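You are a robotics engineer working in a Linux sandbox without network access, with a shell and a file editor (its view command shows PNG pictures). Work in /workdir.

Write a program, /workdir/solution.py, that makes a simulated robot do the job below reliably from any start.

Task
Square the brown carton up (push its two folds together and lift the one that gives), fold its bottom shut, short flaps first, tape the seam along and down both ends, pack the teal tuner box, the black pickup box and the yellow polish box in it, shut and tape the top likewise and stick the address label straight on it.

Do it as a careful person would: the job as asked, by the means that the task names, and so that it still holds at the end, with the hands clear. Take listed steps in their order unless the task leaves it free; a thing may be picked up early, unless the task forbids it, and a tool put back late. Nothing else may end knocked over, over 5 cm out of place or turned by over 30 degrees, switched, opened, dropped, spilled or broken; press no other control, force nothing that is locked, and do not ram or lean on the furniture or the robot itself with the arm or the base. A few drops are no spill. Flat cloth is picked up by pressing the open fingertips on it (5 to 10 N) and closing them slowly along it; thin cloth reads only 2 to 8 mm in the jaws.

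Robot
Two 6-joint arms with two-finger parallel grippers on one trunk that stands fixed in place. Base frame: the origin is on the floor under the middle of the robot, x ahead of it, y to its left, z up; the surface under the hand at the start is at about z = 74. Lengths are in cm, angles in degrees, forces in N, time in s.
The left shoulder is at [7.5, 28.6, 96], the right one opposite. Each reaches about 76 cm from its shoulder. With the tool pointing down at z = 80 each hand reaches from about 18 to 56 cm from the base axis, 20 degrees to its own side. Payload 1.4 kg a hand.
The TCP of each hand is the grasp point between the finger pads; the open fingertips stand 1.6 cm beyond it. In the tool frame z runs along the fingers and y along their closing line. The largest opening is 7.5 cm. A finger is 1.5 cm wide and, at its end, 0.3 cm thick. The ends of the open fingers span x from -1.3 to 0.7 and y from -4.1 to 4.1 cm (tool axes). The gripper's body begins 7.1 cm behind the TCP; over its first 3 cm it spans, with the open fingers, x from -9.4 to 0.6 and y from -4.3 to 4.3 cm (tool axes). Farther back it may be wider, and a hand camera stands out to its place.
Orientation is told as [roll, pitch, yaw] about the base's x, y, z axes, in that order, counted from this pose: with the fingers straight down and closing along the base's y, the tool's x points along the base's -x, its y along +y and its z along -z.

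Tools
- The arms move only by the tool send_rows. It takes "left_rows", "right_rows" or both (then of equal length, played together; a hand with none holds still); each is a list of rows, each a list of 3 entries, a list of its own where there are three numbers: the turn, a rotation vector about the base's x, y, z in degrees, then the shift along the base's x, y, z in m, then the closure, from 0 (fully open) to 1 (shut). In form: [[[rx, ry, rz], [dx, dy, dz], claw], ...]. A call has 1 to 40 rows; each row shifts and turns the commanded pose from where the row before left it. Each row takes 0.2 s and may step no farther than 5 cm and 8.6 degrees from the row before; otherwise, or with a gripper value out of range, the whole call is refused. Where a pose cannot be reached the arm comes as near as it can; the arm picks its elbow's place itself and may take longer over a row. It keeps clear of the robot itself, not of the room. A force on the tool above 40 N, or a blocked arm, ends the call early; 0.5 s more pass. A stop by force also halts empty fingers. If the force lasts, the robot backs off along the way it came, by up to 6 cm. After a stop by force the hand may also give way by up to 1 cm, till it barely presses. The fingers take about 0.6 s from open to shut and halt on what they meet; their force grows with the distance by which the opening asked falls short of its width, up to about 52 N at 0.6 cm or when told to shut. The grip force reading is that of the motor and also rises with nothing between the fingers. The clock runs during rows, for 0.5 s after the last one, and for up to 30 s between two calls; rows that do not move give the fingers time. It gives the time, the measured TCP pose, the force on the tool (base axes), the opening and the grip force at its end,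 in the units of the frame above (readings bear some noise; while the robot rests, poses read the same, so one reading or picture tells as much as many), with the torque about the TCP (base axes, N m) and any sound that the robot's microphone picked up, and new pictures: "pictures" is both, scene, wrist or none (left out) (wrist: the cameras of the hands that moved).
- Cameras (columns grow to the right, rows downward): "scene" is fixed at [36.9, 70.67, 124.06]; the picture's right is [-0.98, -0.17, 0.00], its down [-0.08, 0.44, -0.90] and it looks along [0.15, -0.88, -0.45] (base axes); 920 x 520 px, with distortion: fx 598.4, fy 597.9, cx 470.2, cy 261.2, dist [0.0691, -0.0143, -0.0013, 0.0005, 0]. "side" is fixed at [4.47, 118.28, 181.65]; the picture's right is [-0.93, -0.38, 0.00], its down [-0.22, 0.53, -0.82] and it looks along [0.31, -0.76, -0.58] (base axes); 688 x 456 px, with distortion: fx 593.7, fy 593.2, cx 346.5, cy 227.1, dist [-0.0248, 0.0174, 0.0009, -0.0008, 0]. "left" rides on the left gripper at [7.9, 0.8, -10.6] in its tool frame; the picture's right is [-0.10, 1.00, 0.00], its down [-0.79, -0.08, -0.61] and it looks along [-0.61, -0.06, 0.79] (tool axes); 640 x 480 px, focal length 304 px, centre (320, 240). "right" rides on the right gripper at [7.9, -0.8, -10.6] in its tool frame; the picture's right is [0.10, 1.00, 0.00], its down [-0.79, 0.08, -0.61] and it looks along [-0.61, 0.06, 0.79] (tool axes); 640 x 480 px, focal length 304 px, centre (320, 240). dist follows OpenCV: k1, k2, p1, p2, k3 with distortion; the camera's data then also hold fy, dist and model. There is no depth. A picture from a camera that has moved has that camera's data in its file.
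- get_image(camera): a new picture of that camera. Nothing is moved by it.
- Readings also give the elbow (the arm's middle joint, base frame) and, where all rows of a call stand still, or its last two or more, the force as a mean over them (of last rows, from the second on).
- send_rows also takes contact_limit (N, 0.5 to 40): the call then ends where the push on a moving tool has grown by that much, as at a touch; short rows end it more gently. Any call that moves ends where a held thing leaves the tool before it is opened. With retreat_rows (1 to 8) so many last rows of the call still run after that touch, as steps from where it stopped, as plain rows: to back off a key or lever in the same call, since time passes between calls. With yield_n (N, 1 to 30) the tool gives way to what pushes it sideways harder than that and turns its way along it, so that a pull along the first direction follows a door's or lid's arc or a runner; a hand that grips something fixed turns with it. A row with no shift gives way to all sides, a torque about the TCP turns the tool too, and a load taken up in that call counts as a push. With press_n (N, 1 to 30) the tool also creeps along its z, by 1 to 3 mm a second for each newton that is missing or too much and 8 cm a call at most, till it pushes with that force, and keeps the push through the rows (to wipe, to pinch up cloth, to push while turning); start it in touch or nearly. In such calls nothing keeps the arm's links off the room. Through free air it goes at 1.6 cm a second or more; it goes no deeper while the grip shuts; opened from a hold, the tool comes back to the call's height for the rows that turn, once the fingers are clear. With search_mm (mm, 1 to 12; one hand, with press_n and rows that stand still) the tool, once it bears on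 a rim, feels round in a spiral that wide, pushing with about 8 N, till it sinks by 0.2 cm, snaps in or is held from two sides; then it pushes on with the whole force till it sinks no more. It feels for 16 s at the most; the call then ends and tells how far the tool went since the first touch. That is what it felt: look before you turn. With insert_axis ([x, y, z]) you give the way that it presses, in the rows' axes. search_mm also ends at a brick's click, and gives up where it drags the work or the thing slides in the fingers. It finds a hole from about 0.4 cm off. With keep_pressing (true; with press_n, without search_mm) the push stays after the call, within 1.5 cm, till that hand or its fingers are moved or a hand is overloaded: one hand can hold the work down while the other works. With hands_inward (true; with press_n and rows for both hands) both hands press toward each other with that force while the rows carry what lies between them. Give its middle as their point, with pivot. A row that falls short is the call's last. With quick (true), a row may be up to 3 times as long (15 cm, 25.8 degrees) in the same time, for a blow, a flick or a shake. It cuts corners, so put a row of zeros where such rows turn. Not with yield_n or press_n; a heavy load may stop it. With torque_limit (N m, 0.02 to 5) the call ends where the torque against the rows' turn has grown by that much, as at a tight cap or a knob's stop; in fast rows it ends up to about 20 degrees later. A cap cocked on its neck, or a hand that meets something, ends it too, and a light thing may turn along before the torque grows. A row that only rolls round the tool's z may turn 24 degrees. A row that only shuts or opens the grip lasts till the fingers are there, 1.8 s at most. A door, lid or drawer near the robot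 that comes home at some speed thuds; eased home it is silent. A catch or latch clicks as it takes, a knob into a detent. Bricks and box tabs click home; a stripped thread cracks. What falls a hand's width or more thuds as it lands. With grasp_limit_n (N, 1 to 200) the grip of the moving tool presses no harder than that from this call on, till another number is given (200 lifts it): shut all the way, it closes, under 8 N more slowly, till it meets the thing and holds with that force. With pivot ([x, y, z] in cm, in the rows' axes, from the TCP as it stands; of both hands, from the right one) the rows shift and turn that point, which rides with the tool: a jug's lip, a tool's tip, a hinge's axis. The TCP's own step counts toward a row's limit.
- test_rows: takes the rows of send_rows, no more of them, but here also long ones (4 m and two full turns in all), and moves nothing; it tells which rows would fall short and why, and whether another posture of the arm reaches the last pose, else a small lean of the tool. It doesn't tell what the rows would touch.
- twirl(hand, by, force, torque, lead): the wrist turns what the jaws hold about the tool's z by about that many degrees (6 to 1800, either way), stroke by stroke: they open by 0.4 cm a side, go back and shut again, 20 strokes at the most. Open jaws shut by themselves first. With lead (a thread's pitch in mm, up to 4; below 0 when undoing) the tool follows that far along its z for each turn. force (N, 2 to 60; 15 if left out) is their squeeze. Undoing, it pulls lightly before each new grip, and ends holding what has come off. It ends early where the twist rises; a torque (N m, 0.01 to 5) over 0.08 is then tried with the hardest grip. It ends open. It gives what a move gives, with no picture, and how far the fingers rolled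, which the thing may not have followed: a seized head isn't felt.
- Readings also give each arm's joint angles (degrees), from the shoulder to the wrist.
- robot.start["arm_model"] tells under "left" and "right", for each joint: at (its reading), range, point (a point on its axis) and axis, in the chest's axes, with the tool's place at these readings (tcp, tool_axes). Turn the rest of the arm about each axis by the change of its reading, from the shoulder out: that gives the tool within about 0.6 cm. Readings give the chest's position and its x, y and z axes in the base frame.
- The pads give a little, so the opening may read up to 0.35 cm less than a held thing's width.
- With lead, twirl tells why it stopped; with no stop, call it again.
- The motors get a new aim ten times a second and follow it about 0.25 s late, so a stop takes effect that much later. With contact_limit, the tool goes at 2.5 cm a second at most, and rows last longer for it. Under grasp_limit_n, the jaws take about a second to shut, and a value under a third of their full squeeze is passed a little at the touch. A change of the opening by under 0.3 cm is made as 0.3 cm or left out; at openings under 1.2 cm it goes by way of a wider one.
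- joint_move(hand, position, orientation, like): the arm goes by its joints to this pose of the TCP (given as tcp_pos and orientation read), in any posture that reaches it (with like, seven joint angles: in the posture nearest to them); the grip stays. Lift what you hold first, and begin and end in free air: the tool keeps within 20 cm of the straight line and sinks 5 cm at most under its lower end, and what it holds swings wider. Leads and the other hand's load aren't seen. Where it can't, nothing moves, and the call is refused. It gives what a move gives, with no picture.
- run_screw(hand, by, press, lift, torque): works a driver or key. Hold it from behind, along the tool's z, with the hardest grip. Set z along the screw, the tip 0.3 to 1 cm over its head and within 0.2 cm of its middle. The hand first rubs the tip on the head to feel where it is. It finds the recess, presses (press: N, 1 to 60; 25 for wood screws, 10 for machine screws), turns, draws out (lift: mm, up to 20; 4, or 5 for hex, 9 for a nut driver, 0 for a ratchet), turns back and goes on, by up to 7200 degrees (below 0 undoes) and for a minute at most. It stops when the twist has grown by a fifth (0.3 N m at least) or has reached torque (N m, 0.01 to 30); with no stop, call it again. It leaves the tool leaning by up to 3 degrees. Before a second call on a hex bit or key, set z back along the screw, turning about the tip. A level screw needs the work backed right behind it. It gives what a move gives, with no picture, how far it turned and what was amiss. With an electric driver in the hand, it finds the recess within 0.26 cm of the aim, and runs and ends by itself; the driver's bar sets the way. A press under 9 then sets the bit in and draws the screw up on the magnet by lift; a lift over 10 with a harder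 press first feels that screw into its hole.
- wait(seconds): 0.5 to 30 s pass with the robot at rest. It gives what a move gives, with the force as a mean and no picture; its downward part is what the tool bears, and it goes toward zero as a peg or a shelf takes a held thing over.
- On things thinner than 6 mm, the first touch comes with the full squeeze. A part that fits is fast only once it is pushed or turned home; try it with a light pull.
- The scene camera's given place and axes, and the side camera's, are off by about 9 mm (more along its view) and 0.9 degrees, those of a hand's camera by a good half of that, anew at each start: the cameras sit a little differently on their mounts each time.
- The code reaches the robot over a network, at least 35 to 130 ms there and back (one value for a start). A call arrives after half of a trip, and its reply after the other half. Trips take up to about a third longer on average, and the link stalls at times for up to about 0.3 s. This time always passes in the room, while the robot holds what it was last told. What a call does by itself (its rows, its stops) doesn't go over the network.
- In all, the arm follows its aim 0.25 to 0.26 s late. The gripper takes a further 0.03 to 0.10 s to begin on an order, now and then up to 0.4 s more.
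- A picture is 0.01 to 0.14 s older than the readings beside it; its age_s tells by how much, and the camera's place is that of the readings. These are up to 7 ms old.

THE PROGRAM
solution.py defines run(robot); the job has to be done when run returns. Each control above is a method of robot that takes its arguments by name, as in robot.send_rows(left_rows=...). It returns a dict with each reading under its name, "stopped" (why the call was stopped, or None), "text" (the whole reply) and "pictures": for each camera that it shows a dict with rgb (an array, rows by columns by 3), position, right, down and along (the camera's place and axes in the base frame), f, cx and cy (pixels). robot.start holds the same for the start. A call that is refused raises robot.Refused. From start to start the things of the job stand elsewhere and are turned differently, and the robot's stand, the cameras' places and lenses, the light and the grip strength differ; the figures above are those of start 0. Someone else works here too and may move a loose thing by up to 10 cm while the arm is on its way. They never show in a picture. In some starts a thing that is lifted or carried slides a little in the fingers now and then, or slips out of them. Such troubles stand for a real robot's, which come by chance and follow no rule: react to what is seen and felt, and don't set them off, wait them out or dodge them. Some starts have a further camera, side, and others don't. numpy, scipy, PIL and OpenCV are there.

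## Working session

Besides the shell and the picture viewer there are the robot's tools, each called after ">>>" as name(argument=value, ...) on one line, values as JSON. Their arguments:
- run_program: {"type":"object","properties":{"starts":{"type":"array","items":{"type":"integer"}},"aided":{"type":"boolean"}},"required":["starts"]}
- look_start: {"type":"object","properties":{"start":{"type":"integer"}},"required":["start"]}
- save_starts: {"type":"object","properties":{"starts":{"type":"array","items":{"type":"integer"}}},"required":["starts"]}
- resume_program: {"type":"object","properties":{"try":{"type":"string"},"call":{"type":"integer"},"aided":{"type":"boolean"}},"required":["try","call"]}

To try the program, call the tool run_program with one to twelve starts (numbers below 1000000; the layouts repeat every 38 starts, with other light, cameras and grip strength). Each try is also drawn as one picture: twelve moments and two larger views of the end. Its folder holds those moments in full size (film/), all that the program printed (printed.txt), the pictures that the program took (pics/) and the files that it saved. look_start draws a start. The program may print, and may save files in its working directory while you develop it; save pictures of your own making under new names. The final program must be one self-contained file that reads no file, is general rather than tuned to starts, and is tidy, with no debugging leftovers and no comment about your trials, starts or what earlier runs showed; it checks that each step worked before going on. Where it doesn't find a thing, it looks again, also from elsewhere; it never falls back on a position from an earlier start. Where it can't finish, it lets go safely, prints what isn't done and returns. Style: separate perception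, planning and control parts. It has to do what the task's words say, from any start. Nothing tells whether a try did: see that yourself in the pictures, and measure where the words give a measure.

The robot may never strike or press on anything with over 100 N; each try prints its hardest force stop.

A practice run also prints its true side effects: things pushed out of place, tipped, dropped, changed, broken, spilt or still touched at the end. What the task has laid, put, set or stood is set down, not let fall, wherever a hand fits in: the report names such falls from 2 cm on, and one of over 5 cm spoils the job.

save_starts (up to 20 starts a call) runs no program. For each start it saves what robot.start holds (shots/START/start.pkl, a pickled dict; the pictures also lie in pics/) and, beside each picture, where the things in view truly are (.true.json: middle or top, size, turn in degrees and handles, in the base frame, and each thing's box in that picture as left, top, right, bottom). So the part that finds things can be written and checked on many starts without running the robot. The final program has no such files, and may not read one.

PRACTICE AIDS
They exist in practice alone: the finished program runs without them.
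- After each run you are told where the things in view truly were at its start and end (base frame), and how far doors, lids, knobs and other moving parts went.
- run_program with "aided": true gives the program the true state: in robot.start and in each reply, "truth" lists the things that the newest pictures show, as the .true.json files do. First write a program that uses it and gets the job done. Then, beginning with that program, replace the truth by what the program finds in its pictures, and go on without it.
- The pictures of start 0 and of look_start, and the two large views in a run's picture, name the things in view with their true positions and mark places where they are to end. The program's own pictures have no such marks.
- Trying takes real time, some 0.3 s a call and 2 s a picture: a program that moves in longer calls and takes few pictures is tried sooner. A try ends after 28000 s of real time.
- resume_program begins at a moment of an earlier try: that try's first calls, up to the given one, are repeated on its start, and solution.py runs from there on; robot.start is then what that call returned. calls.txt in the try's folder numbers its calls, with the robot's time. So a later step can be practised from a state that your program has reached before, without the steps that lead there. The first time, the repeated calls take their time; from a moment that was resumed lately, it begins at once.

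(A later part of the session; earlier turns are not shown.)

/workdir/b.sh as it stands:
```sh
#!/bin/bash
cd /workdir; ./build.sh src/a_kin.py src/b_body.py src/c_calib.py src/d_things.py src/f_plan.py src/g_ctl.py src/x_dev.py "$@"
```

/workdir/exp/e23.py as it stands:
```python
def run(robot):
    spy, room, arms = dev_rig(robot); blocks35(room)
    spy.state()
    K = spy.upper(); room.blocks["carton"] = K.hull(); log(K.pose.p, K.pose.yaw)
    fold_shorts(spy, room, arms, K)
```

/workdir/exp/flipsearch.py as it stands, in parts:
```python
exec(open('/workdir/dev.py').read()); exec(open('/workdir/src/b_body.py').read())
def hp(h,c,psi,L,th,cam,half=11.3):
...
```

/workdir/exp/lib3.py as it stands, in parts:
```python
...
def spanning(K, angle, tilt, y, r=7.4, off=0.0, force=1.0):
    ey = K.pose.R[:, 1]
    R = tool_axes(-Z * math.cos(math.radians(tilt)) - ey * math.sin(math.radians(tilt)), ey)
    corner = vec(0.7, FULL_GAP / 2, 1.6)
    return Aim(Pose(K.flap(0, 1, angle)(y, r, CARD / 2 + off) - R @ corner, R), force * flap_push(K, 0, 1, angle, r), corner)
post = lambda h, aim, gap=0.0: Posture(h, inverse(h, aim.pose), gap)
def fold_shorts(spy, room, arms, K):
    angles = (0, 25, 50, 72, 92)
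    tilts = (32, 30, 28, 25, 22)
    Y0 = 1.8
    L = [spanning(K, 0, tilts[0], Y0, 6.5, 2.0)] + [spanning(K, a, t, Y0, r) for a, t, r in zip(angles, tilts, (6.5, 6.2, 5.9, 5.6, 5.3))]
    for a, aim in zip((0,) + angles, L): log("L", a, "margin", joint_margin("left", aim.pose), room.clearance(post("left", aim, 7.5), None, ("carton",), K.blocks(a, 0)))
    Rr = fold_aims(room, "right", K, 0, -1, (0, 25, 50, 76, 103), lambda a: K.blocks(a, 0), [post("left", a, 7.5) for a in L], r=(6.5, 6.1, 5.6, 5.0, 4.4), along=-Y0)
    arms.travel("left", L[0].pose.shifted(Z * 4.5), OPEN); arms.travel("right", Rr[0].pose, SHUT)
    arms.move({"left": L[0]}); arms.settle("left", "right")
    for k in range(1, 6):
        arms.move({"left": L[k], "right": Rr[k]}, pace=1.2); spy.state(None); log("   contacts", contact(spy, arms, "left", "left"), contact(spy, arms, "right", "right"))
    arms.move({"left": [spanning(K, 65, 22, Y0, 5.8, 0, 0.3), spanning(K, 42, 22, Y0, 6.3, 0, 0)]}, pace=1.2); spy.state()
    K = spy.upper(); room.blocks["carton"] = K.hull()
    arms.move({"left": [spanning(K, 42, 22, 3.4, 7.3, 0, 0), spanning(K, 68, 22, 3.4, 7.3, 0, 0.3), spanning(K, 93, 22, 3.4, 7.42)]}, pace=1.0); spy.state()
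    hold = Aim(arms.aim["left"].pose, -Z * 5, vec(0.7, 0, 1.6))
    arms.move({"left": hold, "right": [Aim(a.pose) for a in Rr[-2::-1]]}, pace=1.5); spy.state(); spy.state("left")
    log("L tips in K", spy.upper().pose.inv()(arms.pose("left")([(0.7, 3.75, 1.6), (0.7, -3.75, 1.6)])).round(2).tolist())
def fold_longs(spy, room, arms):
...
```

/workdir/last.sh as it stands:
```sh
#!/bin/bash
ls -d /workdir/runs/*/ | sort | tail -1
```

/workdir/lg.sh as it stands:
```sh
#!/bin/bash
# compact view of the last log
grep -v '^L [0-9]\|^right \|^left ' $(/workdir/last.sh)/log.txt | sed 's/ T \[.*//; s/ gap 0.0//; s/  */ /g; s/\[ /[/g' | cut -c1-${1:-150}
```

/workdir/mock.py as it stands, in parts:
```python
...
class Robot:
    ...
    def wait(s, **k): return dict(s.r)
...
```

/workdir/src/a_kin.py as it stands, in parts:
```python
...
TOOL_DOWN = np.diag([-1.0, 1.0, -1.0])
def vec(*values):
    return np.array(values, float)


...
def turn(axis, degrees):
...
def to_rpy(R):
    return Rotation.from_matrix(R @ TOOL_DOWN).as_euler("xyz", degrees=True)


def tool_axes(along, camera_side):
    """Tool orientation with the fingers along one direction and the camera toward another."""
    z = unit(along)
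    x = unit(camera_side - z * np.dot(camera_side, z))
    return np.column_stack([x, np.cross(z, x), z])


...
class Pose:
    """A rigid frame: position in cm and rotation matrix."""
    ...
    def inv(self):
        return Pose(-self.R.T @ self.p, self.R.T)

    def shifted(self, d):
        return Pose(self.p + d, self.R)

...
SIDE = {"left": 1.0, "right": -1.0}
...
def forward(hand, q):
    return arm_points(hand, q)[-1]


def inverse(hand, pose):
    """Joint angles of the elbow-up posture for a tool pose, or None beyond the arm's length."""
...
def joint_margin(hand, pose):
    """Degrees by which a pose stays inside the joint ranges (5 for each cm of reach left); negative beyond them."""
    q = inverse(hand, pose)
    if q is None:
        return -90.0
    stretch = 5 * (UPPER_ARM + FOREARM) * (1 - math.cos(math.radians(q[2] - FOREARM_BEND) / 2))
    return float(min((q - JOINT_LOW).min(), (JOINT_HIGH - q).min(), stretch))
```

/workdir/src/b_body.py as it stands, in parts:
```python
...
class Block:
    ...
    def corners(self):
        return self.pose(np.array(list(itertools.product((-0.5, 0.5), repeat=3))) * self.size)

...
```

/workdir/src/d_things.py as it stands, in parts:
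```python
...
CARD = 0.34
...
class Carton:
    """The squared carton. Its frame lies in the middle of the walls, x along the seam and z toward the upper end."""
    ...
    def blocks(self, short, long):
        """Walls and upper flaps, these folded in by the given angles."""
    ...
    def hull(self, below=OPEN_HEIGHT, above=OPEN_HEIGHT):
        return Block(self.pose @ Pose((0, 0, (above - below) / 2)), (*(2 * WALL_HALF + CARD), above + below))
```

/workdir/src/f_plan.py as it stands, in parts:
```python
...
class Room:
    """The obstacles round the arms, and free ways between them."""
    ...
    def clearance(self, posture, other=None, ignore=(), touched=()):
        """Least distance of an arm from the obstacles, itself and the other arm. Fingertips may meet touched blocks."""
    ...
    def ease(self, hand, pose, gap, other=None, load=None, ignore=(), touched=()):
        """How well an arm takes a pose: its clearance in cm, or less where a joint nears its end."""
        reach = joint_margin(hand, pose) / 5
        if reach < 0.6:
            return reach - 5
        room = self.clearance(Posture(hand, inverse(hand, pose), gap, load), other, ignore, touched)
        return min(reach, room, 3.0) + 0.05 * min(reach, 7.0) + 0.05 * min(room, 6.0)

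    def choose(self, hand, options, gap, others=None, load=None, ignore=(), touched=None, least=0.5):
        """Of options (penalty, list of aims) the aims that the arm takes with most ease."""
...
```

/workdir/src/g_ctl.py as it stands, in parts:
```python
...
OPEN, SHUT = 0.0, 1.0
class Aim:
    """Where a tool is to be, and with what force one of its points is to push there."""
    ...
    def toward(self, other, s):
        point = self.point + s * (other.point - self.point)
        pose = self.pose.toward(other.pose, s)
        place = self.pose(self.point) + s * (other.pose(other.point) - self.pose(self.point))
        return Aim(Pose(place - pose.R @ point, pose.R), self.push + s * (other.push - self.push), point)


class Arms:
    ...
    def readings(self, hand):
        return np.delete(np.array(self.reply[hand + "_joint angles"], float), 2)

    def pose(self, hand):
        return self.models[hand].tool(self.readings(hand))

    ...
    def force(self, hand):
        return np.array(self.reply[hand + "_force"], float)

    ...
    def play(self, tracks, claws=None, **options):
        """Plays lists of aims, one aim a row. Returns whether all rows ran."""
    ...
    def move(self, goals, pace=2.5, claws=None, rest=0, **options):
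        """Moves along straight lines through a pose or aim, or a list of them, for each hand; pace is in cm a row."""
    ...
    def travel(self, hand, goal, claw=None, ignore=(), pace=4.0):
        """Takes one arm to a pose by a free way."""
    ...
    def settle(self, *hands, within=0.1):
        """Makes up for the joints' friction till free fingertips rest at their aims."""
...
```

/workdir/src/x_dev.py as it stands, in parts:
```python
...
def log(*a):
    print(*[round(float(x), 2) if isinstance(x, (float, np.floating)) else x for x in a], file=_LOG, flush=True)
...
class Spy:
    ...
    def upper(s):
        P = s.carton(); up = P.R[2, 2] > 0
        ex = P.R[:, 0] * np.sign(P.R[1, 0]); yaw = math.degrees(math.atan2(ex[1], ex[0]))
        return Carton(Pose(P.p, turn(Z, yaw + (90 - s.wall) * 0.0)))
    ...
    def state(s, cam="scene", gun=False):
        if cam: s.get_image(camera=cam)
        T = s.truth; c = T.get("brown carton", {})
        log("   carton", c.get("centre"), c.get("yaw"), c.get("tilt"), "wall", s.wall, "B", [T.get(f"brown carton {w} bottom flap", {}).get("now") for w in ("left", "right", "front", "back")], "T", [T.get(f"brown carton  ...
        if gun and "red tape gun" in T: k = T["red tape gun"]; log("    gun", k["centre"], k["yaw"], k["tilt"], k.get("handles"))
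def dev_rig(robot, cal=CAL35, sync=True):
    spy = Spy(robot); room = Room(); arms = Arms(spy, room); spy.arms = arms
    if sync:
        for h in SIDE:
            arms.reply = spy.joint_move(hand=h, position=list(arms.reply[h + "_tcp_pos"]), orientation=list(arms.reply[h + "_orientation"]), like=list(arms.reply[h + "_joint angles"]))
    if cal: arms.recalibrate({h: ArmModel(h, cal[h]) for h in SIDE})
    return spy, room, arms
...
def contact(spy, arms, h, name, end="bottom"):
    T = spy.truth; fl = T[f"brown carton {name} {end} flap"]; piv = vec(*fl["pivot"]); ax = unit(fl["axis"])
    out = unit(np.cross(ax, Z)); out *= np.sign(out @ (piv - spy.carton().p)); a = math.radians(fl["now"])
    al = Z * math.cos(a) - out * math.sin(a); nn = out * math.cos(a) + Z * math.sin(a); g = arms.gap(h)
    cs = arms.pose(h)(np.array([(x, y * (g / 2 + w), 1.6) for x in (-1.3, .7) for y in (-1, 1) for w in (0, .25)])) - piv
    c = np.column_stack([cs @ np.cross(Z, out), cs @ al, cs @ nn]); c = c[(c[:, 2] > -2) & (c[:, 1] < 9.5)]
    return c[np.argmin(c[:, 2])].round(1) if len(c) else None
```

```bash
cd /workdir; ./lg.sh 170 | head -24; ls runs/045_start35/film runs/045_start35/pics | head -40
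```

```text
 carton [37.2, 7.0, 87.1] -140.0 90 wall 86.0 B [0.0, 0.1, 0.2, 0.0]
[42.01 0.4 87.1 ] 40.0
#4 t96 l tip [48.74 7.42 103.28] [0. -32. -50.] F [-3. 1. 0.] gap 7.49 
#5 t98 r tip [30.21 -7.49 98.32] [50. -13. -47.] F [-0. -0. -3.] 
#6 t98 l tip [48.74 7.32 98.65] [0. -32. -50.] F [5. -3. 2.] gap 7.49 
#7 t99 l tip [48.84 7.28 98.83] [0. -32. -50.] F [5. -1. 2.] gap 7.49 
#7 t99 r tip [30.1 -7.26 98.3 ] [49. -12. -46.] F [-3. -2. -2.] 
#8 t100 l tip [47.18 6.11 98.76] [-0. -32. -50.] F [6. -2. 2.] gap 7.49 
#8 t100 r tip [31.79 -5.61 98.07] [49. -12. -45.] F [-2. -2. -1.] 
 carton [37.4, 7.2, 87.1] -140.0 90 wall 85.2 B [0.0, 0.4, 0.2, 0.0]
 contacts [1.9 6.4 -0.2] [-0.9 6.7 0.6]
#9 t102 l tip [45.93 4.74 98.23] [2. -30. -51.] F [-3. 5. -2.] gap 7.49 
#9 t102 r tip [33.26 -4.3 96.34] [46. -12. -44.] F [-5. -3. 0.] 
 carton [39.8, 5.1, 87.1] -125.0 90 wall 66.2 B [11.2, 1.1, -2.4, -0.4]
 contacts [1.7 6.3 -0.5] [-7.1 4.9 -0.1]
#10 t103 l tip [44.99 3.79 96.69] [4. -29. -52.] F [4. 5. 4.] gap 7.49 
#10 t103 r tip [33.76 -4.07 93.32] [42. -13. -43.] F [-7. -7. 1.] 
 carton [40.3, 5.2, 87.1] -124.0 90 wall 47.3 B [13.1, 3.3, -7.5, -0.4]
 contacts [0.6 4.8 -0.1] [-7.4 1.9 -0.1]
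#11 t104 l tip [43.2 2.49 94.16] [0. -25. -50.] F [-3. 4. 0.] gap 7.49 
#11 t104 r tip [34.92 -2.56 91.56] [58. -5. -59.] F [-0. 0. 2.] 
 carton [37.0, 6.4, 87.2] -101.0 90 wall 40.1 B [2.6, 1.2, -2.6, -1.1]
 contacts [-5.2 1.8 -0.3] [-8.8 0.1 -1.1]
#12 t106 l tip [43.16 2.6 92.58] [1. -22. -50.] F [-3. 4. 8.] gap 7.49 
runs/045_start35/film:
00_88s.png
01_88s.png
02_90s.png
03_90s.png
04_96s.png
05_102s.png
06_108s.png
07_108s.png
08_113s.png
09_113s.png
10_117s.png
11_117s.png

runs/045_start35/pics:
097_scene.json
097_scene.png
100_scene.json
100_scene.png
114_scene.json
114_scene.png
116_scene.json
116_scene.png
118_scene.json
118_scene.png
119_left.json
119_left.png
```

View /workdir/runs/045_start35/film.png

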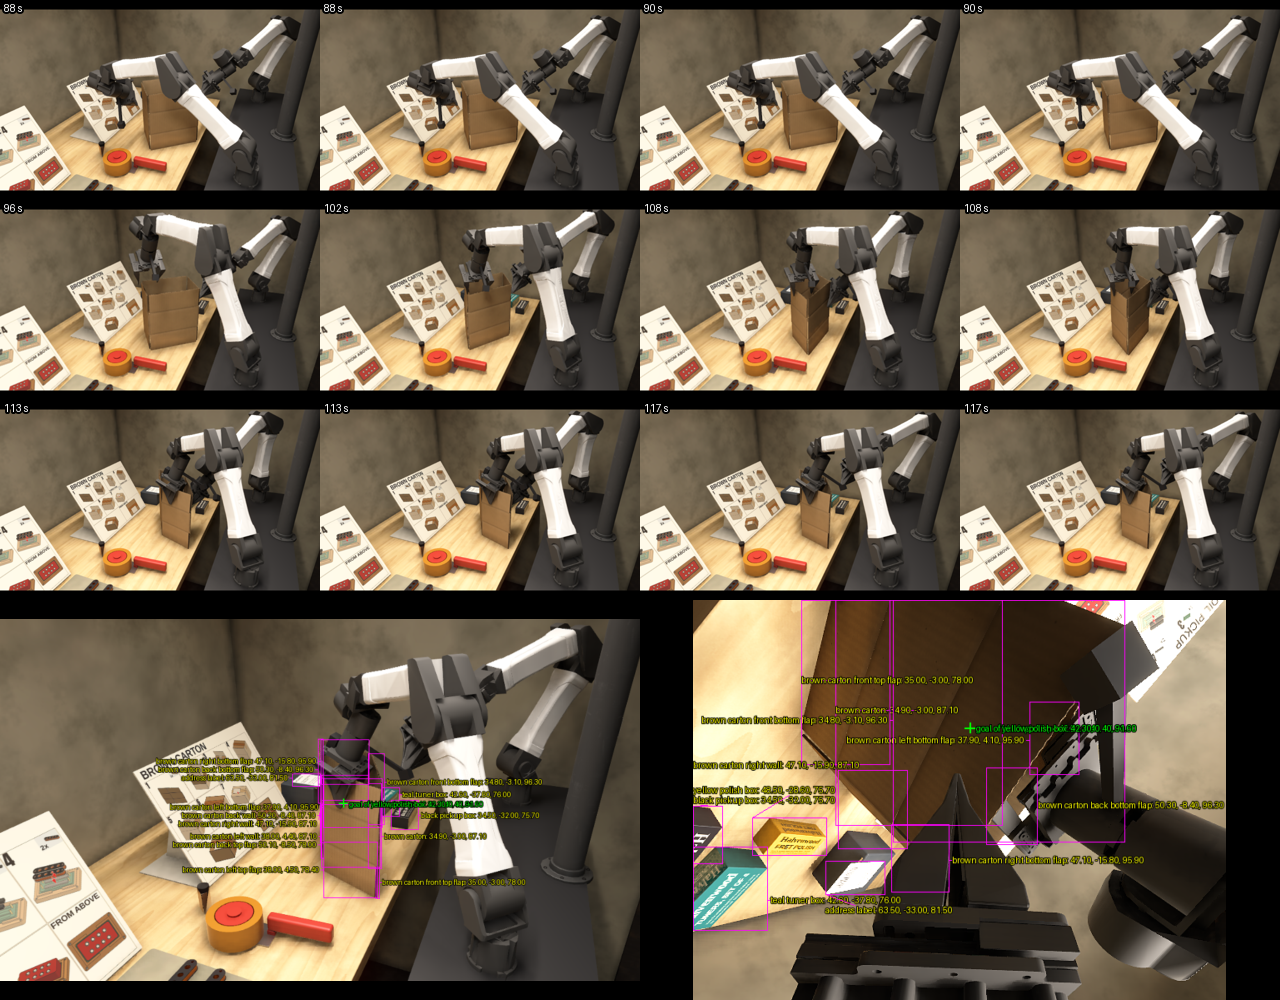

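```bash
cd /workdir; cat > exp/lib4.py <<'E'

TIP_CORNERS = np.array([(x, y, 1.6) for x in (-1.3, 0.7) for y in (-0.25, 0.25)])
def rolling(K, axis, side, angles, axes, r, along=0.0, corners=TIP_CORNERS, force=1.0):
    """aims that fold a flap without the tip slipping"""
    aims = []; flap = K.flap(axis, side, angles[0]); axes = np.broadcast_to(axes, (len(angles), 3, 3))
    corner = corners[np.argmin(corners @ axes[0].T @ flap.R[:, 2])]; spot = vec(along, r, CARD / 2)
    prev = None
    for a, R in zip(angles, axes):
        if prev is not None:
            for s in np.linspace(0, 1, 9)[1:]:
                flap = K.flap(axis, side, prev[0] + (a - prev[0]) * s); Rs = Pose((0, 0, 0), prev[1]).toward(Pose((0, 0, 0), R), s).R
                new = corners[np.argmin(corners @ Rs.T @ flap.R[:, 2])]
                spot = spot + (flap.R.T @ Rs @ (new - corner)) * (1, 1, 0); corner = new
        prev = a, R
        aims.append(Aim(Pose(flap(spot) - R @ corner, R), -flap.R[:, 2] * force * (22, 30)[axis] / spot[1] * min(1.0, a / 55), corner))
    return aims
def before(aims, K, axis, side, d=2.0):
    return [Aim(aims[0].pose.shifted(K.pose.R[:, axis] * side * d), point=aims[0].point)] + aims
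def span_axes(K, tilt):
    ey = K.pose.R[:, 1]
    return tool_axes(-Z * math.cos(math.radians(tilt)) - ey * math.sin(math.radians(tilt)), ey)
def fold_shorts(spy, room, arms, K):
    angles = (0, 15, 30, 45, 60, 75, 90, 100)
    Y0, G = 1.0, 4.0
    pad = np.array([(0.7, G / 2, 1.6)])
    L = before(rolling(K, 0, 1, angles[:-1] + (90,), [span_axes(K, t) for t in np.linspace(34, 28, 8)], 6.3, Y0, pad), K, 0, 1, 1.8)
    Lp = [post("left", a, G) for a in L]
    for a, aim in zip((0,) + angles, L): log("L", a, "margin", joint_margin("left", aim.pose), room.clearance(post("left", aim, G), None, ("carton",), K.blocks(a, 0)))
    ex = K.pose.R[:, 0]
    opts = []
    for lean in (35, 45, 55):
        for sw in (-20, -10, 0, 10, 20):
            for tw in (-15, 0, 15):
                R = turn(ex, tw) @ turn(Z, sw) @ tool_axes(ex * math.sin(math.radians(lean)) - Z * math.cos(math.radians(lean)), -Z)
                opts.append((abs(sw) / 20 + abs(tw) / 20, before(rolling(K, 0, -1, angles, R, 6.9, -Y0), K, 0, -1)))
    Rr = room.choose("right", opts, 0, Lp, ignore=("carton",), touched=[K.blocks(a, 0) for a in (0,) + angles])
    log("R", to_rpy(Rr[0].pose.R), [round(room.ease("right", a.pose, 0, o, None, ("carton",), K.blocks(b, 0)), 1) for a, o, b in zip(Rr, Lp, (0,) + angles)])
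    arms.travel("left", L[0].pose.shifted(Z * 4.5), 1 - G / 7.5); arms.travel("right", Rr[0].pose, SHUT)
    arms.move({"left": L[0]}); arms.settle("left", "right")
    for k in range(1, 9):
        arms.move({"left": L[k], "right": Rr[k]}, pace=1.0); spy.state(None); log("   contacts", contact(spy, arms, "left", "left"), contact(spy, arms, "right", "right"))
        if spy.wall < 65: return
    arms.move({"left": L[7:4:-1] + [Aim(L[4].pose.shifted(Z * 0.5))]}, pace=1.2); spy.state()
    K = spy.upper(); room.blocks["carton"] = K.hull()
    arms.move({"left": spanning(K, 38, 24, 3.4, 7.3, 0, 0)}, claws={"left": OPEN}, rest=2); arms.settle("left")
    arms.move({"left": [spanning(K, 53, 23, 3.4, 7.3, 0, 0.1), spanning(K, 70, 22, 3.4, 7.3, 0, 0.4), spanning(K, 93, 22, 3.4, 7.42)]}, pace=1.0); spy.state()
    hold = Aim(arms.aim["left"].pose, -Z * 6, vec(0.7, 0, 1.6))
    arms.move({"left": hold, "right": [Aim(Rr[7].pose), Aim(Rr[5].pose), Aim(Rr[3].pose)]}, pace=1.5); spy.state(); spy.state("left")
    log("L tips in K", spy.upper().pose.inv()(arms.pose("left")([(0.7, 3.75, 1.6), (0.7, -3.75, 1.6)])).round(2).tolist())
E
./b.sh exp/lib1.py exp/lib2.py exp/lib3.py exp/lib4.py exp/e23.py; python3 mock.py runs/037_start35; grep -v '^#' /tmp/mock/log.txt | cut -c1-170| head -14
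```

```text
mock ok; robot time 23 cpu 1
   carton [37.2, 7.0, 87.1] -140.0 90 wall 86.0 B [0.0, 0.1, 0.2, 0.0] T [1.2, -0.0, 0.2, 0.1]
[42.01  0.4  87.1 ] 40.0
L 0 margin 27.76 3.56
L 0 margin 31.26 -0.0
L 15 margin 32.9 1.3
L 30 margin 35.34 2.53
L 45 margin 38.32 3.62
L 60 margin 41.52 3.38
L 75 margin 43.83 2.92
L 90 margin 46.06 1.83
L 100 margin 44.6 1.83
R [  0. -55.  40.] [3.7, 3.2, 3.6, 3.6, 3.6, 3.5, 3.3, 2.9, 2.9]
   carton [37.2, 7.0, 87.1] -140.0 90 wall 86.0 B [0.0, 0.1, 0.2, 0.0] T [1.2, -0.0, 0.2, 0.1]
   contacts [1.  6.3 0.1] [-1.   6.9  0.2]
```

>>> resume_program(try="runs/037_start35", call=76, aided=true)

```text
start 35: the program ran to its end; ended at 102 s after 10 calls; force stops 0; side effects: post carton left bottom is still touched; post carton right bottom is still touched; post carton front bottom is still touched; picture: runs/046_start35/film.png
truly, at the start (base frame, cm): brown carton middle [46.5, 5.5, 74.2], turned -90.0 degrees; teal tuner box middle [42.6, -37.8, 76.0], turned 83.0 degrees; brown carton inside top [42.0, 5.5, 82.3], turned -90.0 degrees; black pickup box middle [34.5, -32.0, 75.7], turned -90.0 degrees; yellow polish box middle [48.4, -27.3, 75.7], turned 3.0 degrees; address label middle [63.5, -33.0, 81.5], turned -90.0 degrees; brown carton front bottom flap middle [37.4, 5.5, 74.2], turned to 0.0 degrees (shut 90.0, open 0.0); brown carton left bottom flap middle [37.8, 8.5, 74.8], turned to 0.0 degrees (shut 90.0, open 0.0); brown carton back bottom flap middle [37.4, -10.5, 75.1], turned to 0.0 degrees (shut 90.0, open 0.0); brown carton left wall middle [46.5, 8.5, 74.8], turned to 2.0 degrees (shut 90.0, open 0.0); brown carton back wall middle [46.5, -10.5, 75.1], turned to 178.0 degrees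 (shut 90.0, open 0.0); brown carton back top flap middle [55.6, -10.5, 75.1], turned to 0.0 degrees (shut 90.0, open 0.0); brown carton left top flap middle [55.2, 8.5, 74.8], turned to 0.0 degrees (shut 90.0, open 0.0); brown carton front top flap middle [55.6, 5.5, 74.2], turned to 0.0 degrees (shut 90.0, open 0.0); red tape gun middle [48.9, 27.2, 76.9], turned 5.0 degrees; label feeder middle [66.1, -33.0, 77.7], turned -90.0 degrees
truly, at the end (base frame, cm): brown carton middle [40.1, 5.1, 87.2], turned -125.0 degrees; teal tuner box middle [42.6, -37.8, 76.0], turned 83.0 degrees; brown carton inside top [46.7, 0.3, 91.6], turned -125.0 degrees; black pickup box middle [34.5, -32.0, 75.7], turned -90.0 degrees; yellow polish box middle [48.5, -28.6, 75.7], turned -1.0 degrees; address label middle [63.5, -33.0, 81.5], turned -90.0 degrees; brown carton left bottom flap middle [49.8, 6.5, 95.8], turned to 13.3 degrees (shut 90.0, open 0.0); brown carton front bottom flap middle [39.8, 5.2, 96.3], turned to -3.9 degrees (shut 90.0, open 0.0); brown carton right bottom flap middle [37.9, -10.9, 95.9], turned to 5.2 degrees (shut 90.0, open 0.0); brown carton right wall middle [37.5, -11.1, 87.2], turned to 63.9 degrees (shut 90.0, open 0.0); brown carton left wall middle [50.6, 7.0, 87.1], turned to 63.9 degrees (shut 90.0, open 0.0); brown carton back bottom flap middle [48.1, -9.3, 96.3], turned to -1.5 degrees (shut 90.0, open 0.0); brown carton back wall middle [48.0, -9.2, 87.2], turned to 116.1 degrees (shut 90.0, open 0.0); brown carton right top flap middle [37.5, -11.1, 78.4], turned to -0.0 degrees (shut 90.0, open 0.0); brown carton left top flap middle [50.5, 7.0, 78.4], turned to 1.2 degrees (shut 90.0, open 0.0); brown carton front top flap middle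 [40.0, 5.1, 78.0], turned to -0.1 degrees (shut 90.0, open 0.0)
truly, parts that move: brown carton front bottom flap turns from 90 (shut) to 0 (open) degrees: 0 at the start, -3.9 to 0.2 on the way, -3.9 at the end; brown carton left bottom flap turns from 90 (shut) to 0 (open) degrees: 0 at the start, 0 to 13.3 on the way, 13.3 at the end; brown carton back bottom flap turns from 90 (shut) to 0 (open) degrees: 0 at the start, -1.5 to 0 on the way, -1.5 at the end; brown carton left wall turns from 90 (shut) to 0 (open) degrees: 2 at the start, 2 to 86 on the way, 63.9 at the end; brown carton back wall turns from 90 (shut) to 0 (open) degrees: 178 at the start, 94 to 178 on the way, 116.1 at the end; brown carton back top flap turns from 90 (shut) to 0 (open) degrees: 0 at the start, 0 to 0.5 on the way, 0.5 at the end; brown carton left top flap turns from 90 (shut) to 0 (open) degrees: 0 at the start, 0 to 1.2 on the way, 1.2 at the end; brown carton front top flap turns from 90 (shut) to 0 (open) degrees: 0 at the start, -0.1 to 0.2 on the way, -0.1 at the end
```

```bash
cd /workdir; ./lg.sh 170 | grep -v '^#' | head -40
```

```text
 carton [37.2, 7.0, 87.1] -140.0 90 wall 86.0 B [0.0, 0.1, 0.2, 0.0]
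[42.01 0.4 87.1 ] 40.0
R [0. -55. 40.] [3.7, 3.2, 3.6, 3.6, 3.6, 3.5, 3.3, 2.9, 2.9]
 carton [37.2, 7.0, 87.1] -140.0 90 wall 85.9 B [0.0, 0.4, 0.2, 0.0]
 contacts [1. 6.3 0.1] [-1. 6.6 0.4]
 carton [37.8, 7.3, 87.1] -140.0 90 wall 84.6 B [9.1, 8.9, 0.2, 0.0]
 contacts [0.9 6.4 -0.5] [-1.3 6.1 0.4]
 carton [40.1, 5.1, 87.2] -125.0 90 wall 64.0 B [13.3, 5.2, -3.9, -1.5]
 contacts [0.8 6.3 -0.4] [-7.2 5.1 -0.4]
```

```bash
cd /workdir; python3 - <<'E'
s=open('exp/lib4.py').read()
a=s.index("    for lean in (35, 45, 55):"); b=s.index("    Rr = room.choose")
s=s[:a]+'''    GR = 2.6
    for lean in (0, 8, 16, 24):
        for cam in (1, -1):
            for tilt in (-30, -20, -10, 0, 10, 20, 30):
                Rs = [turn(ey, lean * -1 - 0.0 * a) @ turn(ex, tilt) @ tool_axes(-Z, cam * ey) for a in angles]
                side = -np.sign(Rs[0][:, 1] @ ex)
                pads = np.array([(x, side * GR / 2, 1.6) for x in (-1.3, 0.7)])
                low = pads[np.argmin(pads @ Rs[0][2])][None]
                opts.append((lean / 16 + abs(tilt) / 60, before(rolling(K, 0, -1, angles, Rs, 6.3, -Y0, low), K, 0, -1, 1.0)))
'''+s[b:]
s=s.replace("ex = K.pose.R[:, 0]\n","ex, ey = K.pose.R[:, 0], K.pose.R[:, 1]\n").replace('room.choose("right", opts, 0, Lp,','room.choose("right", opts, GR, Lp,').replace('room.ease("right", a.pose, 0, o,','room.ease("right", a.pose, GR, o,')
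s=s.replace('touched=[K.blocks(a, 0) for a in (0,) + angles])','touched=[K.blocks(a, 0)[4:] for a in (0,) + angles])')
s=s.replace('arms.travel("right", Rr[0].pose, SHUT)','arms.travel("right", Rr[0].pose.shifted(Z * 4), 1 - GR / 7.5)').replace('arms.move({"left": L[0]});','arms.move({"left": L[0], "right": Rr[0]});')
s=s.replace('log("R", to_rpy(Rr[0].pose.R),','log("R", to_rpy(Rr[0].pose.R), K.pose.R.T @ Rr[0].pose.R[:, 2], K.pose.R.T @ Rr[0].pose.R[:, 0], [round(joint_margin("right", a.pose)) for a in Rr],')
open('exp/lib4.py','w').write(s)
E
./b.sh exp/lib1.py exp/lib2.py exp/lib3.py exp/lib4.py exp/e23.py; python3 mock.py runs/037_start35; grep -v '^#\|^L' /tmp/mock/log.txt | cut -c1-200| head -5
```

```text
   carton [37.2, 7.0, 87.1] -140.0 90 wall 86.0 B [0.0, 0.1, 0.2, 0.0] T [1.2, -0.0, 0.2, 0.1]
[42.01  0.4  87.1 ] 40.0Traceback (most recent call last):
  File "/workdir/mock.py", line 36, in <module>
    t = time.time(); R = Robot(); G['run'](R); print('mock ok; robot time', round(R.r['t'] - r['t']), 'cpu', round(time.time() - t))
                                  ~~~~~~~~^^^
  File "/workdir/solution.py", line 979, in run
    fold_shorts(spy, room, arms, K)
    ~~~~~~~~~~~^^^^^^^^^^^^^^^^^^^^
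  File "/workdir/solution.py", line 961, in fold_shorts
    Rr = room.choose("right", opts, GR, Lp, ignore=("carton",), touched=[K.blocks(a, 0)[4:] for a in (0,) + angles])
  File "/workdir/solution.py", line 521, in choose
    raise Trouble(f"the {hand} hand has no room to work")
<run_path>.Trouble: the right hand has no room to work
```

```bash
cd /workdir; cat > /tmp/t3.py <<'E'
exec(open('/workdir/dev.py').read())
def log(*a): pass
for f in ('lib1','lib2','lib3','lib4'): exec(open(f'/workdir/exp/{f}.py').read())
room=Room(); K=Carton(Pose((42,.4,87.1),turn(Z,40))); ex,ey=K.pose.R[:,0],K.pose.R[:,1]
angles=(0,15,30,45,60,75,90,100); Y0,G,GR=1,4,2.6
L = before(rolling(K, 0, 1, angles[:-1] + (90,), [span_axes(K, t) for t in np.linspace(34, 28, 8)], 6.3, Y0, np.array([(0.7, G / 2, 1.6)])), K, 0, 1, 1.8)
Lp=[post('left',a,G) for a in L]
for lean in (0,12,24):
  for cam in (1,-1):
    for tilt in (-20,0,20):
        Rs = [turn(ey, -lean) @ turn(ex, tilt) @ tool_axes(-Z, cam * ey) for a in angles]
        side = -np.sign(Rs[0][:, 1] @ ex); pads = np.array([(x, side * GR / 2, 1.6) for x in (-1.3, 0.7)]); low = pads[np.argmin(pads @ Rs[0][2])][None]
        A=before(rolling(K, 0, -1, angles, Rs, 6.3, -Y0, low), K, 0, -1, 1.0)
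        m=[round(joint_margin('right',a.pose)) for a in A]
        print(lean,cam,tilt,(K.pose.R.T@Rs[0][:,2]),m[::2], *( [[round(room.clearance(post('right',a,GR),o,(),K.blocks(b,0)[4:]),1) for a,o,b in zip(A,Lp,(0,)+angles)][::2], inverse('right',A[0].pose).round()] if min(m)>-50 else []))
E
python3 /tmp/t3.py
```

```text
0 1 -20 [-0.   -0.34 -0.94] [2, -1, -1, 3, 9] [6.2, 3.5, -1.7, -4.1, -5.4] [ 44.  21.  74.  86. 110.  94.]
0 1 0 [ 0.  0. -1.] [5, 3, 2, 6, 12] [5.2, 3.6, -0.7, -3.0, -3.3] [37. 20. 77. 83. 90. 87.]
0 1 20 [ 0.    0.34 -0.94] [4, 2, 2, 5, 11] [2.0, 1.9, 0.6, -2.3, -3.1] [27. 23. 78. 84. 70. 77.]
0 -1 -20 [-0.   -0.34 -0.94] [2, 0, -1, 3, 9] [1.9, 1.8, 0.2, -3.2, -2.9] [ 56.  25.  75.  86. 109. -73.]
0 -1 0 [ 0.  0. -1.] [5, 2, 2, 6, 12] [4.5, 3.1, -2.5, -5.7, -5.9] [ 47.  21.  76.  83.  90. -83.]
0 -1 20 [ 0.    0.34 -0.94] [3, 1, 1, 5, 11] [5.9, 3.6, -0.6, -3.5, -3.1] [ 40.  20.  75.  85.  70. -91.]
12 1 -20 [ 0.2  -0.34 -0.92] [18, 17, 19, 23, 24] [6.5, 6.0, 1.6, -1.7, -2.3] [ 45.   8.  91.  70. 111.  95.]
12 1 0 [ 0.21  0.   -0.98] [21, 20, 22, 26, 31] [5.5, 4.9, 1.5, -1.9, -2.3] [37.  8. 93. 67. 89. 87.]
12 1 20 [ 0.2   0.34 -0.92] [19, 19, 20, 25, 30] [2.4, 1.8, 0.8, -1.7, -1.4] [26. 12. 92. 69. 68. 75.]
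12 -1 -20 [ 0.2  -0.34 -0.92] [17, 16, 18, 22, 28] [2.4, 1.8, 0.8, -2.1, -2.3] [ 57.  14.  90.  71. 113. -71.]
12 -1 0 [ 0.21  0.   -0.98] [21, 20, 21, 26, 32] [4.9, 4.1, 1.5, -2.0, -2.6] [ 48.   8.  92.  67.  92. -83.]
12 -1 20 [ 0.2   0.34 -0.92] [19, 18, 20, 25, 28] [6.2, 5.5, 1.7, -1.6, -2.1] [ 39.   8.  92.  69.  70. -91.]
24 1 -20 [ 0.38 -0.34 -0.86] [23, 23, 24, 24, 24] [6.7, 5.9, 2.9, -0.4, -1.0] [ 45.  -3. 106.  55. 112.  95.]
24 1 0 [ 0.41 -0.   -0.91] [32, 31, 31, 31, 31] [5.8, 4.8, 2.8, -0.6, -1.1] [ 36.  -4. 108.  52.  88.  86.]
24 1 20 [ 0.38  0.34 -0.86] [34, 35, 38, 40, 40] [2.8, 1.6, 0.6, -0.7, -0.7] [ 25.   2. 106.  54.  65.  75.]
24 -1 -20 [ 0.38 -0.34 -0.86] [32, 33, 35, 41, 44] [2.7, 1.6, 0.8, -0.8, -1.2] [ 59.   4. 104.  56. 117. -70.]
24 -1 0 [ 0.41 -0.   -0.91] [36, 35, 35, 34, 34] [5.2, 4.0, 1.5, -0.4, -0.9] [ 48.  -3. 107.  52.  93. -82.]
24 -1 20 [ 0.38  0.34 -0.86] [27, 27, 28, 28, 28] [6.6, 5.4, 2.9, -0.3, -0.9] [ 39.  -4. 107.  53.  70. -91.]
```

```bash
cd /workdir; python3 - <<'E'
s=open('exp/lib4.py').read()
s=s.replace("for lean in (0, 8, 16, 24):","for lean in (10, 16, 24):").replace("lean * -1 - 0.0 * a","-lean - 0.36 * a")
open('exp/lib4.py','w').write(s)
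E
./b.sh exp/lib1.py exp/lib2.py exp/lib3.py exp/lib4.py exp/e23.py; python3 mock.py runs/037_start35; grep -v '^#\|^L' /tmp/mock/log.txt | cut -c1-200| head -5
```

```text
mock ok; robot time 26 cpu 1
   carton [37.2, 7.0, 87.1] -140.0 90 wall 86.0 B [0.0, 0.1, 0.2, 0.0] T [1.2, -0.0, 0.2, 0.1]
[42.01  0.4  87.1 ] 40.0
R [-10.  -0. 130.] [ 0.17 -0.   -0.98] [ 0. -1.  0.] [18, 18, 25, 33, 34, 34, 34, 34, 34] [3.3, 1.3, 3.4, 3.5, 1.9, 1.1, 1.1, 1.1, 0.9]
   carton [37.2, 7.0, 87.1] -140.0 90 wall 86.0 B [0.0, 0.1, 0.2, 0.0] T [1.2, -0.0, 0.2, 0.1]
   contacts [1.  6.3 0.1] [1.  6.3 0.1]
```

>>> resume_program(try="runs/037_start35", call=76, aided=true)

```text
start 35: the program ran to its end; ended at 120 s after 28 calls; force stops 0; side effects: post carton left bottom is still touched; post carton right bottom is still touched; picture: runs/047_start35/film.png
truly, at the start (base frame, cm): brown carton middle [46.5, 5.5, 74.2], turned -90.0 degrees; teal tuner box middle [42.6, -37.8, 76.0], turned 83.0 degrees; brown carton inside top [42.0, 5.5, 82.3], turned -90.0 degrees; black pickup box middle [34.5, -32.0, 75.7], turned -90.0 degrees; yellow polish box middle [48.4, -27.3, 75.7], turned 3.0 degrees; address label middle [63.5, -33.0, 81.5], turned -90.0 degrees; brown carton front bottom flap middle [37.4, 5.5, 74.2], turned to 0.0 degrees (shut 90.0, open 0.0); brown carton left bottom flap middle [37.8, 8.5, 74.8], turned to 0.0 degrees (shut 90.0, open 0.0); brown carton back bottom flap middle [37.4, -10.5, 75.1], turned to 0.0 degrees (shut 90.0, open 0.0); brown carton left wall middle [46.5, 8.5, 74.8], turned to 2.0 degrees (shut 90.0, open 0.0); brown carton back wall middle [46.5, -10.5, 75.1], turned to 178.0 degrees (shut 90.0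, open 0.0); brown carton back top flap middle [55.6, -10.5, 75.1], turned to 0.0 degrees (shut 90.0, open 0.0); brown carton left top flap middle [55.2, 8.5, 74.8], turned to 0.0 degrees (shut 90.0, open 0.0); brown carton front top flap middle [55.6, 5.5, 74.2], turned to 0.0 degrees (shut 90.0, open 0.0); red tape gun middle [48.9, 27.2, 76.9], turned 5.0 degrees; label feeder middle [66.1, -33.0, 77.7], turned -90.0 degrees
truly, at the end (base frame, cm): brown carton middle [39.2, 9.7, 87.1], turned -143.0 degrees; teal tuner box middle [42.6, -37.8, 76.0], turned 83.0 degrees; brown carton inside top [44.1, 3.2, 91.6], turned -143.0 degrees; black pickup box middle [34.5, -32.0, 75.7], turned -90.0 degrees; yellow polish box middle [48.5, -28.6, 75.7], turned -1.0 degrees; address label middle [63.5, -33.0, 81.5], turned -90.0 degrees; brown carton right bottom flap middle [38.3, -1.3, 92.1], turned to 86.5 degrees (shut 90.0, open 0.0); brown carton front bottom flap middle [39.2, 9.8, 96.3], turned to -1.5 degrees (shut 90.0, open 0.0); brown carton right wall middle [35.0, -3.7, 87.1], turned to 88.2 degrees (shut 90.0, open 0.0); brown carton left bottom flap middle [51.1, 8.4, 95.2], turned to 33.4 degrees (shut 90.0, open 0.0); brown carton back bottom flap middle [48.7, -3.8, 96.3], turned to -1.4 degrees (shut 90.0, open 0.0); brown carton left wall middle [52.9, 9.7, 87.1], turned to 88.2 degrees (shut 90.0, open 0.0); brown carton back wall middle [48.6, -3.7, 87.1], turned to 91.8 degrees (shut 90.0, open 0.0); brown carton front top flap middle [39.3, 9.7, 78.0], turned to 1.3 degrees (shut 90.0, open 0.0); brown carton right top flap middle [34.9, -3.6, 78.4], turned to -0.0 degrees (shut 90.0, open 0.0); brown carton left top flap middle [52.8, 9.6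, 78.4], turned to 1.2 degrees (shut 90.0, open 0.0)
truly, parts that move: brown carton front bottom flap turns from 90 (shut) to 0 (open) degrees: 0 at the start, -2 to 0.2 on the way, -1.5 at the end; brown carton left bottom flap turns from 90 (shut) to 0 (open) degrees: 0 at the start, 0 to 86.6 on the way, 33.4 at the end; brown carton back bottom flap turns from 90 (shut) to 0 (open) degrees: 0 at the start, -1.5 to 0 on the way, -1.4 at the end; brown carton left wall turns from 90 (shut) to 0 (open) degrees: 2 at the start, 2 to 92.7 on the way, 88.2 at the end; brown carton back wall turns from 90 (shut) to 0 (open) degrees: 178 at the start, 87.3 to 178 on the way, 91.8 at the end; brown carton back top flap turns from 90 (shut) to 0 (open) degrees: 0 at the start, 0 to 0.5 on the way, 0.4 at the end; brown carton left top flap turns from 90 (shut) to 0 (open) degrees: 0 at the start, 0 to 1.2 on the way, 1.2 at the end; brown carton front top flap turns from 90 (shut) to 0 (open) degrees: 0 at the start, -0.5 to 4 on the way, 1.3 at the end
```

```bash
cd /workdir; ./lg.sh 170 | head -60
```

```text
 carton [37.2, 7.0, 87.1] -140.0 90 wall 86.0 B [0.0, 0.1, 0.2, 0.0]
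[42.01 0.4 87.1 ] 40.0
R [-10. -0. 130.] [0.17 -0. -0.98] [0. -1. 0.] [18, 18, 25, 33, 34, 34, 34, 34, 34] [3.3, 1.3, 3.4, 3.5, 1.9, 1.1, 1.1, 1.1, 0.9]
#4 t93 l tip [50.42 7.78 102.86] [0. -34. -50.] F [4. -1. 3.] gap 4.01 
#5 t99 r tip [33.6 -6.77 102.33] [-10. 0. 130.] F [-3. -2. -3.] gap 2.59 
#6 t100 l tip [50.33 7.75 98.3 ] [0. -34. -50.] F [5. -2. 2.] gap 4.01 
#6 t100 r tip [33.55 -6.9 98.3 ] [-10. 0. 129.] F [2. 3. 2.] gap 2.59 
#7 t101 l tip [50.62 7.59 98.95] [0. -34. -50.] F [-5. 1. -2.] gap 4.01 
#7 t101 r tip [33.55 -6.77 98.39] [-10. -0. 130.] F [2. 2. 2.] gap 2.59 
#8 t102 l tip [50.34 7.65 98.51] [-0. -34. -50.] F [3. -2. 1.] gap 4.01 
#9 t102 l tip [50.44 7.7 98.64] [-0. -34. -50.] F [-1. 0. -2.] gap 4.01 
#10 t103 l tip [49.05 6.66 98.68] [-0. -34. -50.] F [6. -2. 2.] gap 4.01 
#10 t103 r tip [34.18 -6.01 98.4 ] [-10. -0. 130.] F [-3. -3. -2.] gap 2.59 
 carton [37.6, 7.4, 87.1] -140.0 90 wall 86.0 B [0.6, 0.9, 0.2, 0.0]
 contacts [1.1 6.3 -0.3] [-1.2 6.9 -1.9]
#11 t104 l tip [48.25 5.95 98.46] [1. -33. -51.] F [6. 0. 2.] gap 4.03 
#11 t104 r tip [34.92 -5.46 98.12] [-14. -0. 130.] F [1. 1. 3.] gap 2.62 
 carton [37.6, 7.3, 87.1] -140.0 90 wall 86.2 B [8.1, 9.2, 0.2, 0.0]
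 contacts [1. 6.3 -0.5] [0.8 7.1 -1.9]
#12 t105 l tip [47.27 5.04 98.07] [2. -33. -51.] F [4. 2. 2.] gap 4.03 
#12 t105 r tip [36.06 -4.72 97.64] [-19. 0. 130.] F [-1. -1. 4.] gap 2.62 
 carton [37.6, 7.2, 87.1] -140.0 90 wall 86.2 B [19.4, 23.3, 0.2, 0.0]
 contacts [1. 6.4 -0.7] [0.7 7.5 -1.5]
#13 t106 l tip [45.9 3.94 97.05] [1. -32. -51.] F [4. 0. 6.] gap 4.03 
#13 t106 r tip [37.26 -3.84 96.77] [-25. 1. 130.] F [0. 1. 4.] gap 2.62 
 carton [37.7, 7.2, 87.1] -140.0 90 wall 86.4 B [38.6, 41.5, 0.2, -0.0]
 contacts [1. 6.5 -0.5] [0.7 8. -0.6]
#14 t107 l tip [44.88 3.18 95.69] [1. -31. -50.] F [3. 2. 5.] gap 4.03 
#14 t107 r tip [38.03 -3.12 95.71] [-31. 0. 130.] F [-1. -0. 9.] gap 2.59 
 carton [37.6, 7.2, 87.1] -140.0 90 wall 86.8 B [55.9, 57.4, -0.9, -1.2]
 contacts [1. 6.7 -0.4] [0.7 8.2 0.3]
#15 t108 l tip [44.7 3.07 94.39] [2. -30. -51.] F [-0. 4. 2.] gap 4.03 
#15 t108 r tip [38.54 -1.61 95.36] [-38. -2. 130.] F [-9. -9. 21.] gap 2.57 
 carton [37.7, 8.1, 87.1] -141.0 90 wall 92.7 B [71.4, 57.2, -1.8, -1.2]
 contacts [1. 7.6 -0.3] [1.1 4.8 -0. ]
#16 t109 l tip [44.56 2.77 92.72] [2. -29. -50.] F [2. 2. 4.] gap 4.01 
#16 t109 r tip [39.31 -0.88 94.21] [-46. -2. 131.] F [-7. -7. 18.] gap 2.54 
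 carton [38.3, 8.5, 87.1] -141.0 90 wall 91.8 B [86.0, 75.6, -1.6, -1.5]
 contacts [1. 8.2 -0.1] [0.9 4.9 0.1]
#17 t110 l tip [44.52 2.77 92.63] [1. -28. -50.] F [-2. 4. 1.] gap 4.03 
#17 t110 r tip [39.35 -0.44 93.97] [-51. -3. 131.] F [-6. -8. 19.] gap 2.52 
 carton [38.3, 8.6, 87.1] -141.0 90 wall 92.3 B [86.6, 75.8, -2.0, -1.5]
 contacts [1. 8.3 -0.1] [0.8 5.2 -0.3]
#18 t112 l tip [45.73 3.56 97.59] [-0. -32. -50.] F [2. -2. 1.] gap 4.01 
 carton [38.4, 9.0, 87.1] -142.0 90 wall 92.2 B [45.3, 76.6, -1.8, -1.5]
#20 t114 l tip [44.79 5.71 98.57] [-1. -27. -52.] F [-2. -2. 0.] gap 7.49 
#21 t114 l tip [44.66 6.15 98.31] [-1. -25. -52.] F [-5. -1. 2.] gap 7.49 
#22 t115 l tip [44.65 6.17 98.3 ] [-1. -25. -52.] F [-5. -0. 2.] gap 7.49 
#23 t116 l tip [44.45 6.21 98.03] [-1. -24. -52.] F [1. -4. 5.] gap 7.46 
#24 t118 l tip [42.13 5.81 92.45] [3. -20. -53.] F [-5. -3. 19.] gap 7.34 
 carton [38.6, 9.2, 87.1] -141.0 90 wall 90.5 B [35.9, 84.4, -1.3, -1.4]
#26 t120 l tip [42.81 6.14 91.96] [5. -20. -53.] F [-1. 0. 2.] gap 7.49 stopped in row 3 (right hand): the held thing left the tool; the commanded pose is now the measure
#26 t120 r tip [38.69 -2. 94.36] [-38. -0. 130.] F [-0. 0. -0.] gap 2.59 stopped in row 3 (right hand): the held thing left the tool; the commanded pose is now the measur
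 ['stopped in row 3 (right hand): the held thing left the tool; the commanded pose is now the measured one']
 carton [39.2, 9.7, 87.1] -143.0 90 wall 88.2 B [33.4, 86.5, -1.5, -1.4]
 carton [39.2, 9.7, 87.1] -143.0 90 wall 88.2 B [33.4, 86.5, -1.5, -1.4]
L tips in K [[4.73, 4.21, 4.81], [-2.75, 3.97, 4.24]]
```

```bash
cd /workdir; cat exp/e24.py; grep -v '^L [0-9]\|^right \|^left ' runs/043_start35/log.txt | sed 's/ T \[.*//; s/ gap 0.0//; s/  */ /g; s/\[ /[/g' | cut -c1-150 | head -50
```

```text
def run(robot):
    spy, room, arms = dev_rig(robot); blocks35(room)
    spy.state(); K = spy.upper(); room.blocks["carton"] = K.hull(); log(K.pose.p, K.pose.yaw)
    shift_standing(spy, room, arms, K, Pose((41.5, 0, 87.2), turn(Z, 38)))
#3 t154 l tip [46.05 6.93 101.57] [-8. -41. -77.] F [-5. 1. -3.] 
#3 t154 r tip [41.86 -8.77 101. ] [-8. -43. 83.] F [-1. -1. -3.] 
 carton [35.7, 1.1, 87.1] -115.0 90 wall 87.6 B [71.8, 78.8, -1.4, -1.4]
#5 t164 l tip [32.67 2.05 99.19] [41. -32. -93.] F [-0. 1. 1.] 
#6 t168 r tip [53.52 -7.66 99.27] [71. 8. -14.] F [-2. -0. -0.] 
#7 t170 l tip [34.87 1.27 99.06] [41. -32. -92.] F [-2. 2. -1.] 
#7 t170 r tip [51.42 -6.62 99.22] [70. -0. -0.] F [6. -1. 0.] 
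 carton [35.6, 1.2, 87.1] -115.0 90 wall 87.6 B [71.7, 78.7, -1.4, -0.2]
 contacts [0.9 7.5 0. ] [-0.2 7.2 0.3]
#8 t171 l tip [36.04 0.75 98.91] [41. -32. -92.] F [-1. 0. 1.] 
#8 t171 r tip [50.37 -6.06 98.99] [70. -0. 0.] F [10. -2. 1.] 
 carton [35.5, 1.2, 87.1] -115.0 89 wall 88.9 B [71.8, 78.7, 4.8, 7.4]
 contacts [0.8 7.4 -0.5] [-0.4 6.9 0.2]
#9 t173 l tip [36.61 0.52 98.15] [39. -31. -91.] F [-9. 5. 1.] 
#9 t173 r tip [50.26 -5.75 99.05] [55. -3. -1.] F [-0. -3. -0.] 
 carton [35.7, 1.1, 87.1] -115.0 90 wall 89.5 B [71.9, 78.7, 7.0, 9.5]
 contacts [0.8 6.7 -0.7] [-0.3 7.1 -0. ]
#10 t174 l tip [36.7 0.59 96.26] [35. -29. -90.] F [-16. 8. 2.] 
#10 t174 r tip [50.51 -5.61 97.99] [54. -8. -2.] F [14. -7. 4.] 
 carton [36.0, 1.0, 87.1] -114.0 90 wall 89.4 B [72.0, 78.7, 6.9, 10.0]
 contacts [0.7 4.8 -0.8] [-0.1 6. -0.3]
 carton [36.0, 1.0, 87.1] -114.0 90 wall 89.4 B [72.0, 78.7, 6.7, 10.1]
```

```bash
cd /workdir
cat > exp/e27.py <<'E'
def run(robot):
    spy, room, arms = dev_rig(robot, cal=None, sync=False)
    rng = np.random.default_rng(0); data = []
    home = {h: Pose((36, 24 * SIDE[h], 96), turn(Y, -25) @ TOOL_DOWN) for h in SIDE}
    arms.move(home)
    qh = {h: inverse(h, home[h]) for h in SIDE}; q = dict(qh)
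    for k in range(110):
        size = (0.3, 1, 3, 8)[k % 4]; n = int(rng.choice([1, 2, 5])) if size < 8 else 5
        new = {}
        for h in SIDE:
            while True:
                c = q[h] + rng.normal(size=6) * size * vec(1, 1, 1, 2, 2, 2); P = forward(h, c)
                if P.p[2] > 88 and 28 < P.p[0] < 46 and 14 < P.p[1] * SIDE[h] < 33 and np.abs(c - qh[h]).max() < 35 and joint_margin(h, P) > 5: break
            new[h] = c
        arms.play({h: [Aim(forward(h, q[h] + (new[h] - q[h]) * (i + 1) / n)) for i in range(n)] for h in SIDE})
        r1 = {h: arms.readings(h) for h in SIDE}; f1 = {h: arms.force(h) for h in SIDE}
        if k % 5 == 0: arms.reply = spy.wait(seconds=2)
        data.append({h: (inverse(h, arms.command[h]), r1[h], arms.readings(h), n, f1[h]) for h in SIDE}); q = new
    pickle.dump(data, open("fric.pkl", "wb"))
E
./b.sh exp/e27.py; python3 mock.py shots/35/start.pkl
```

```text
mock ok; robot time 152 cpu 1
```

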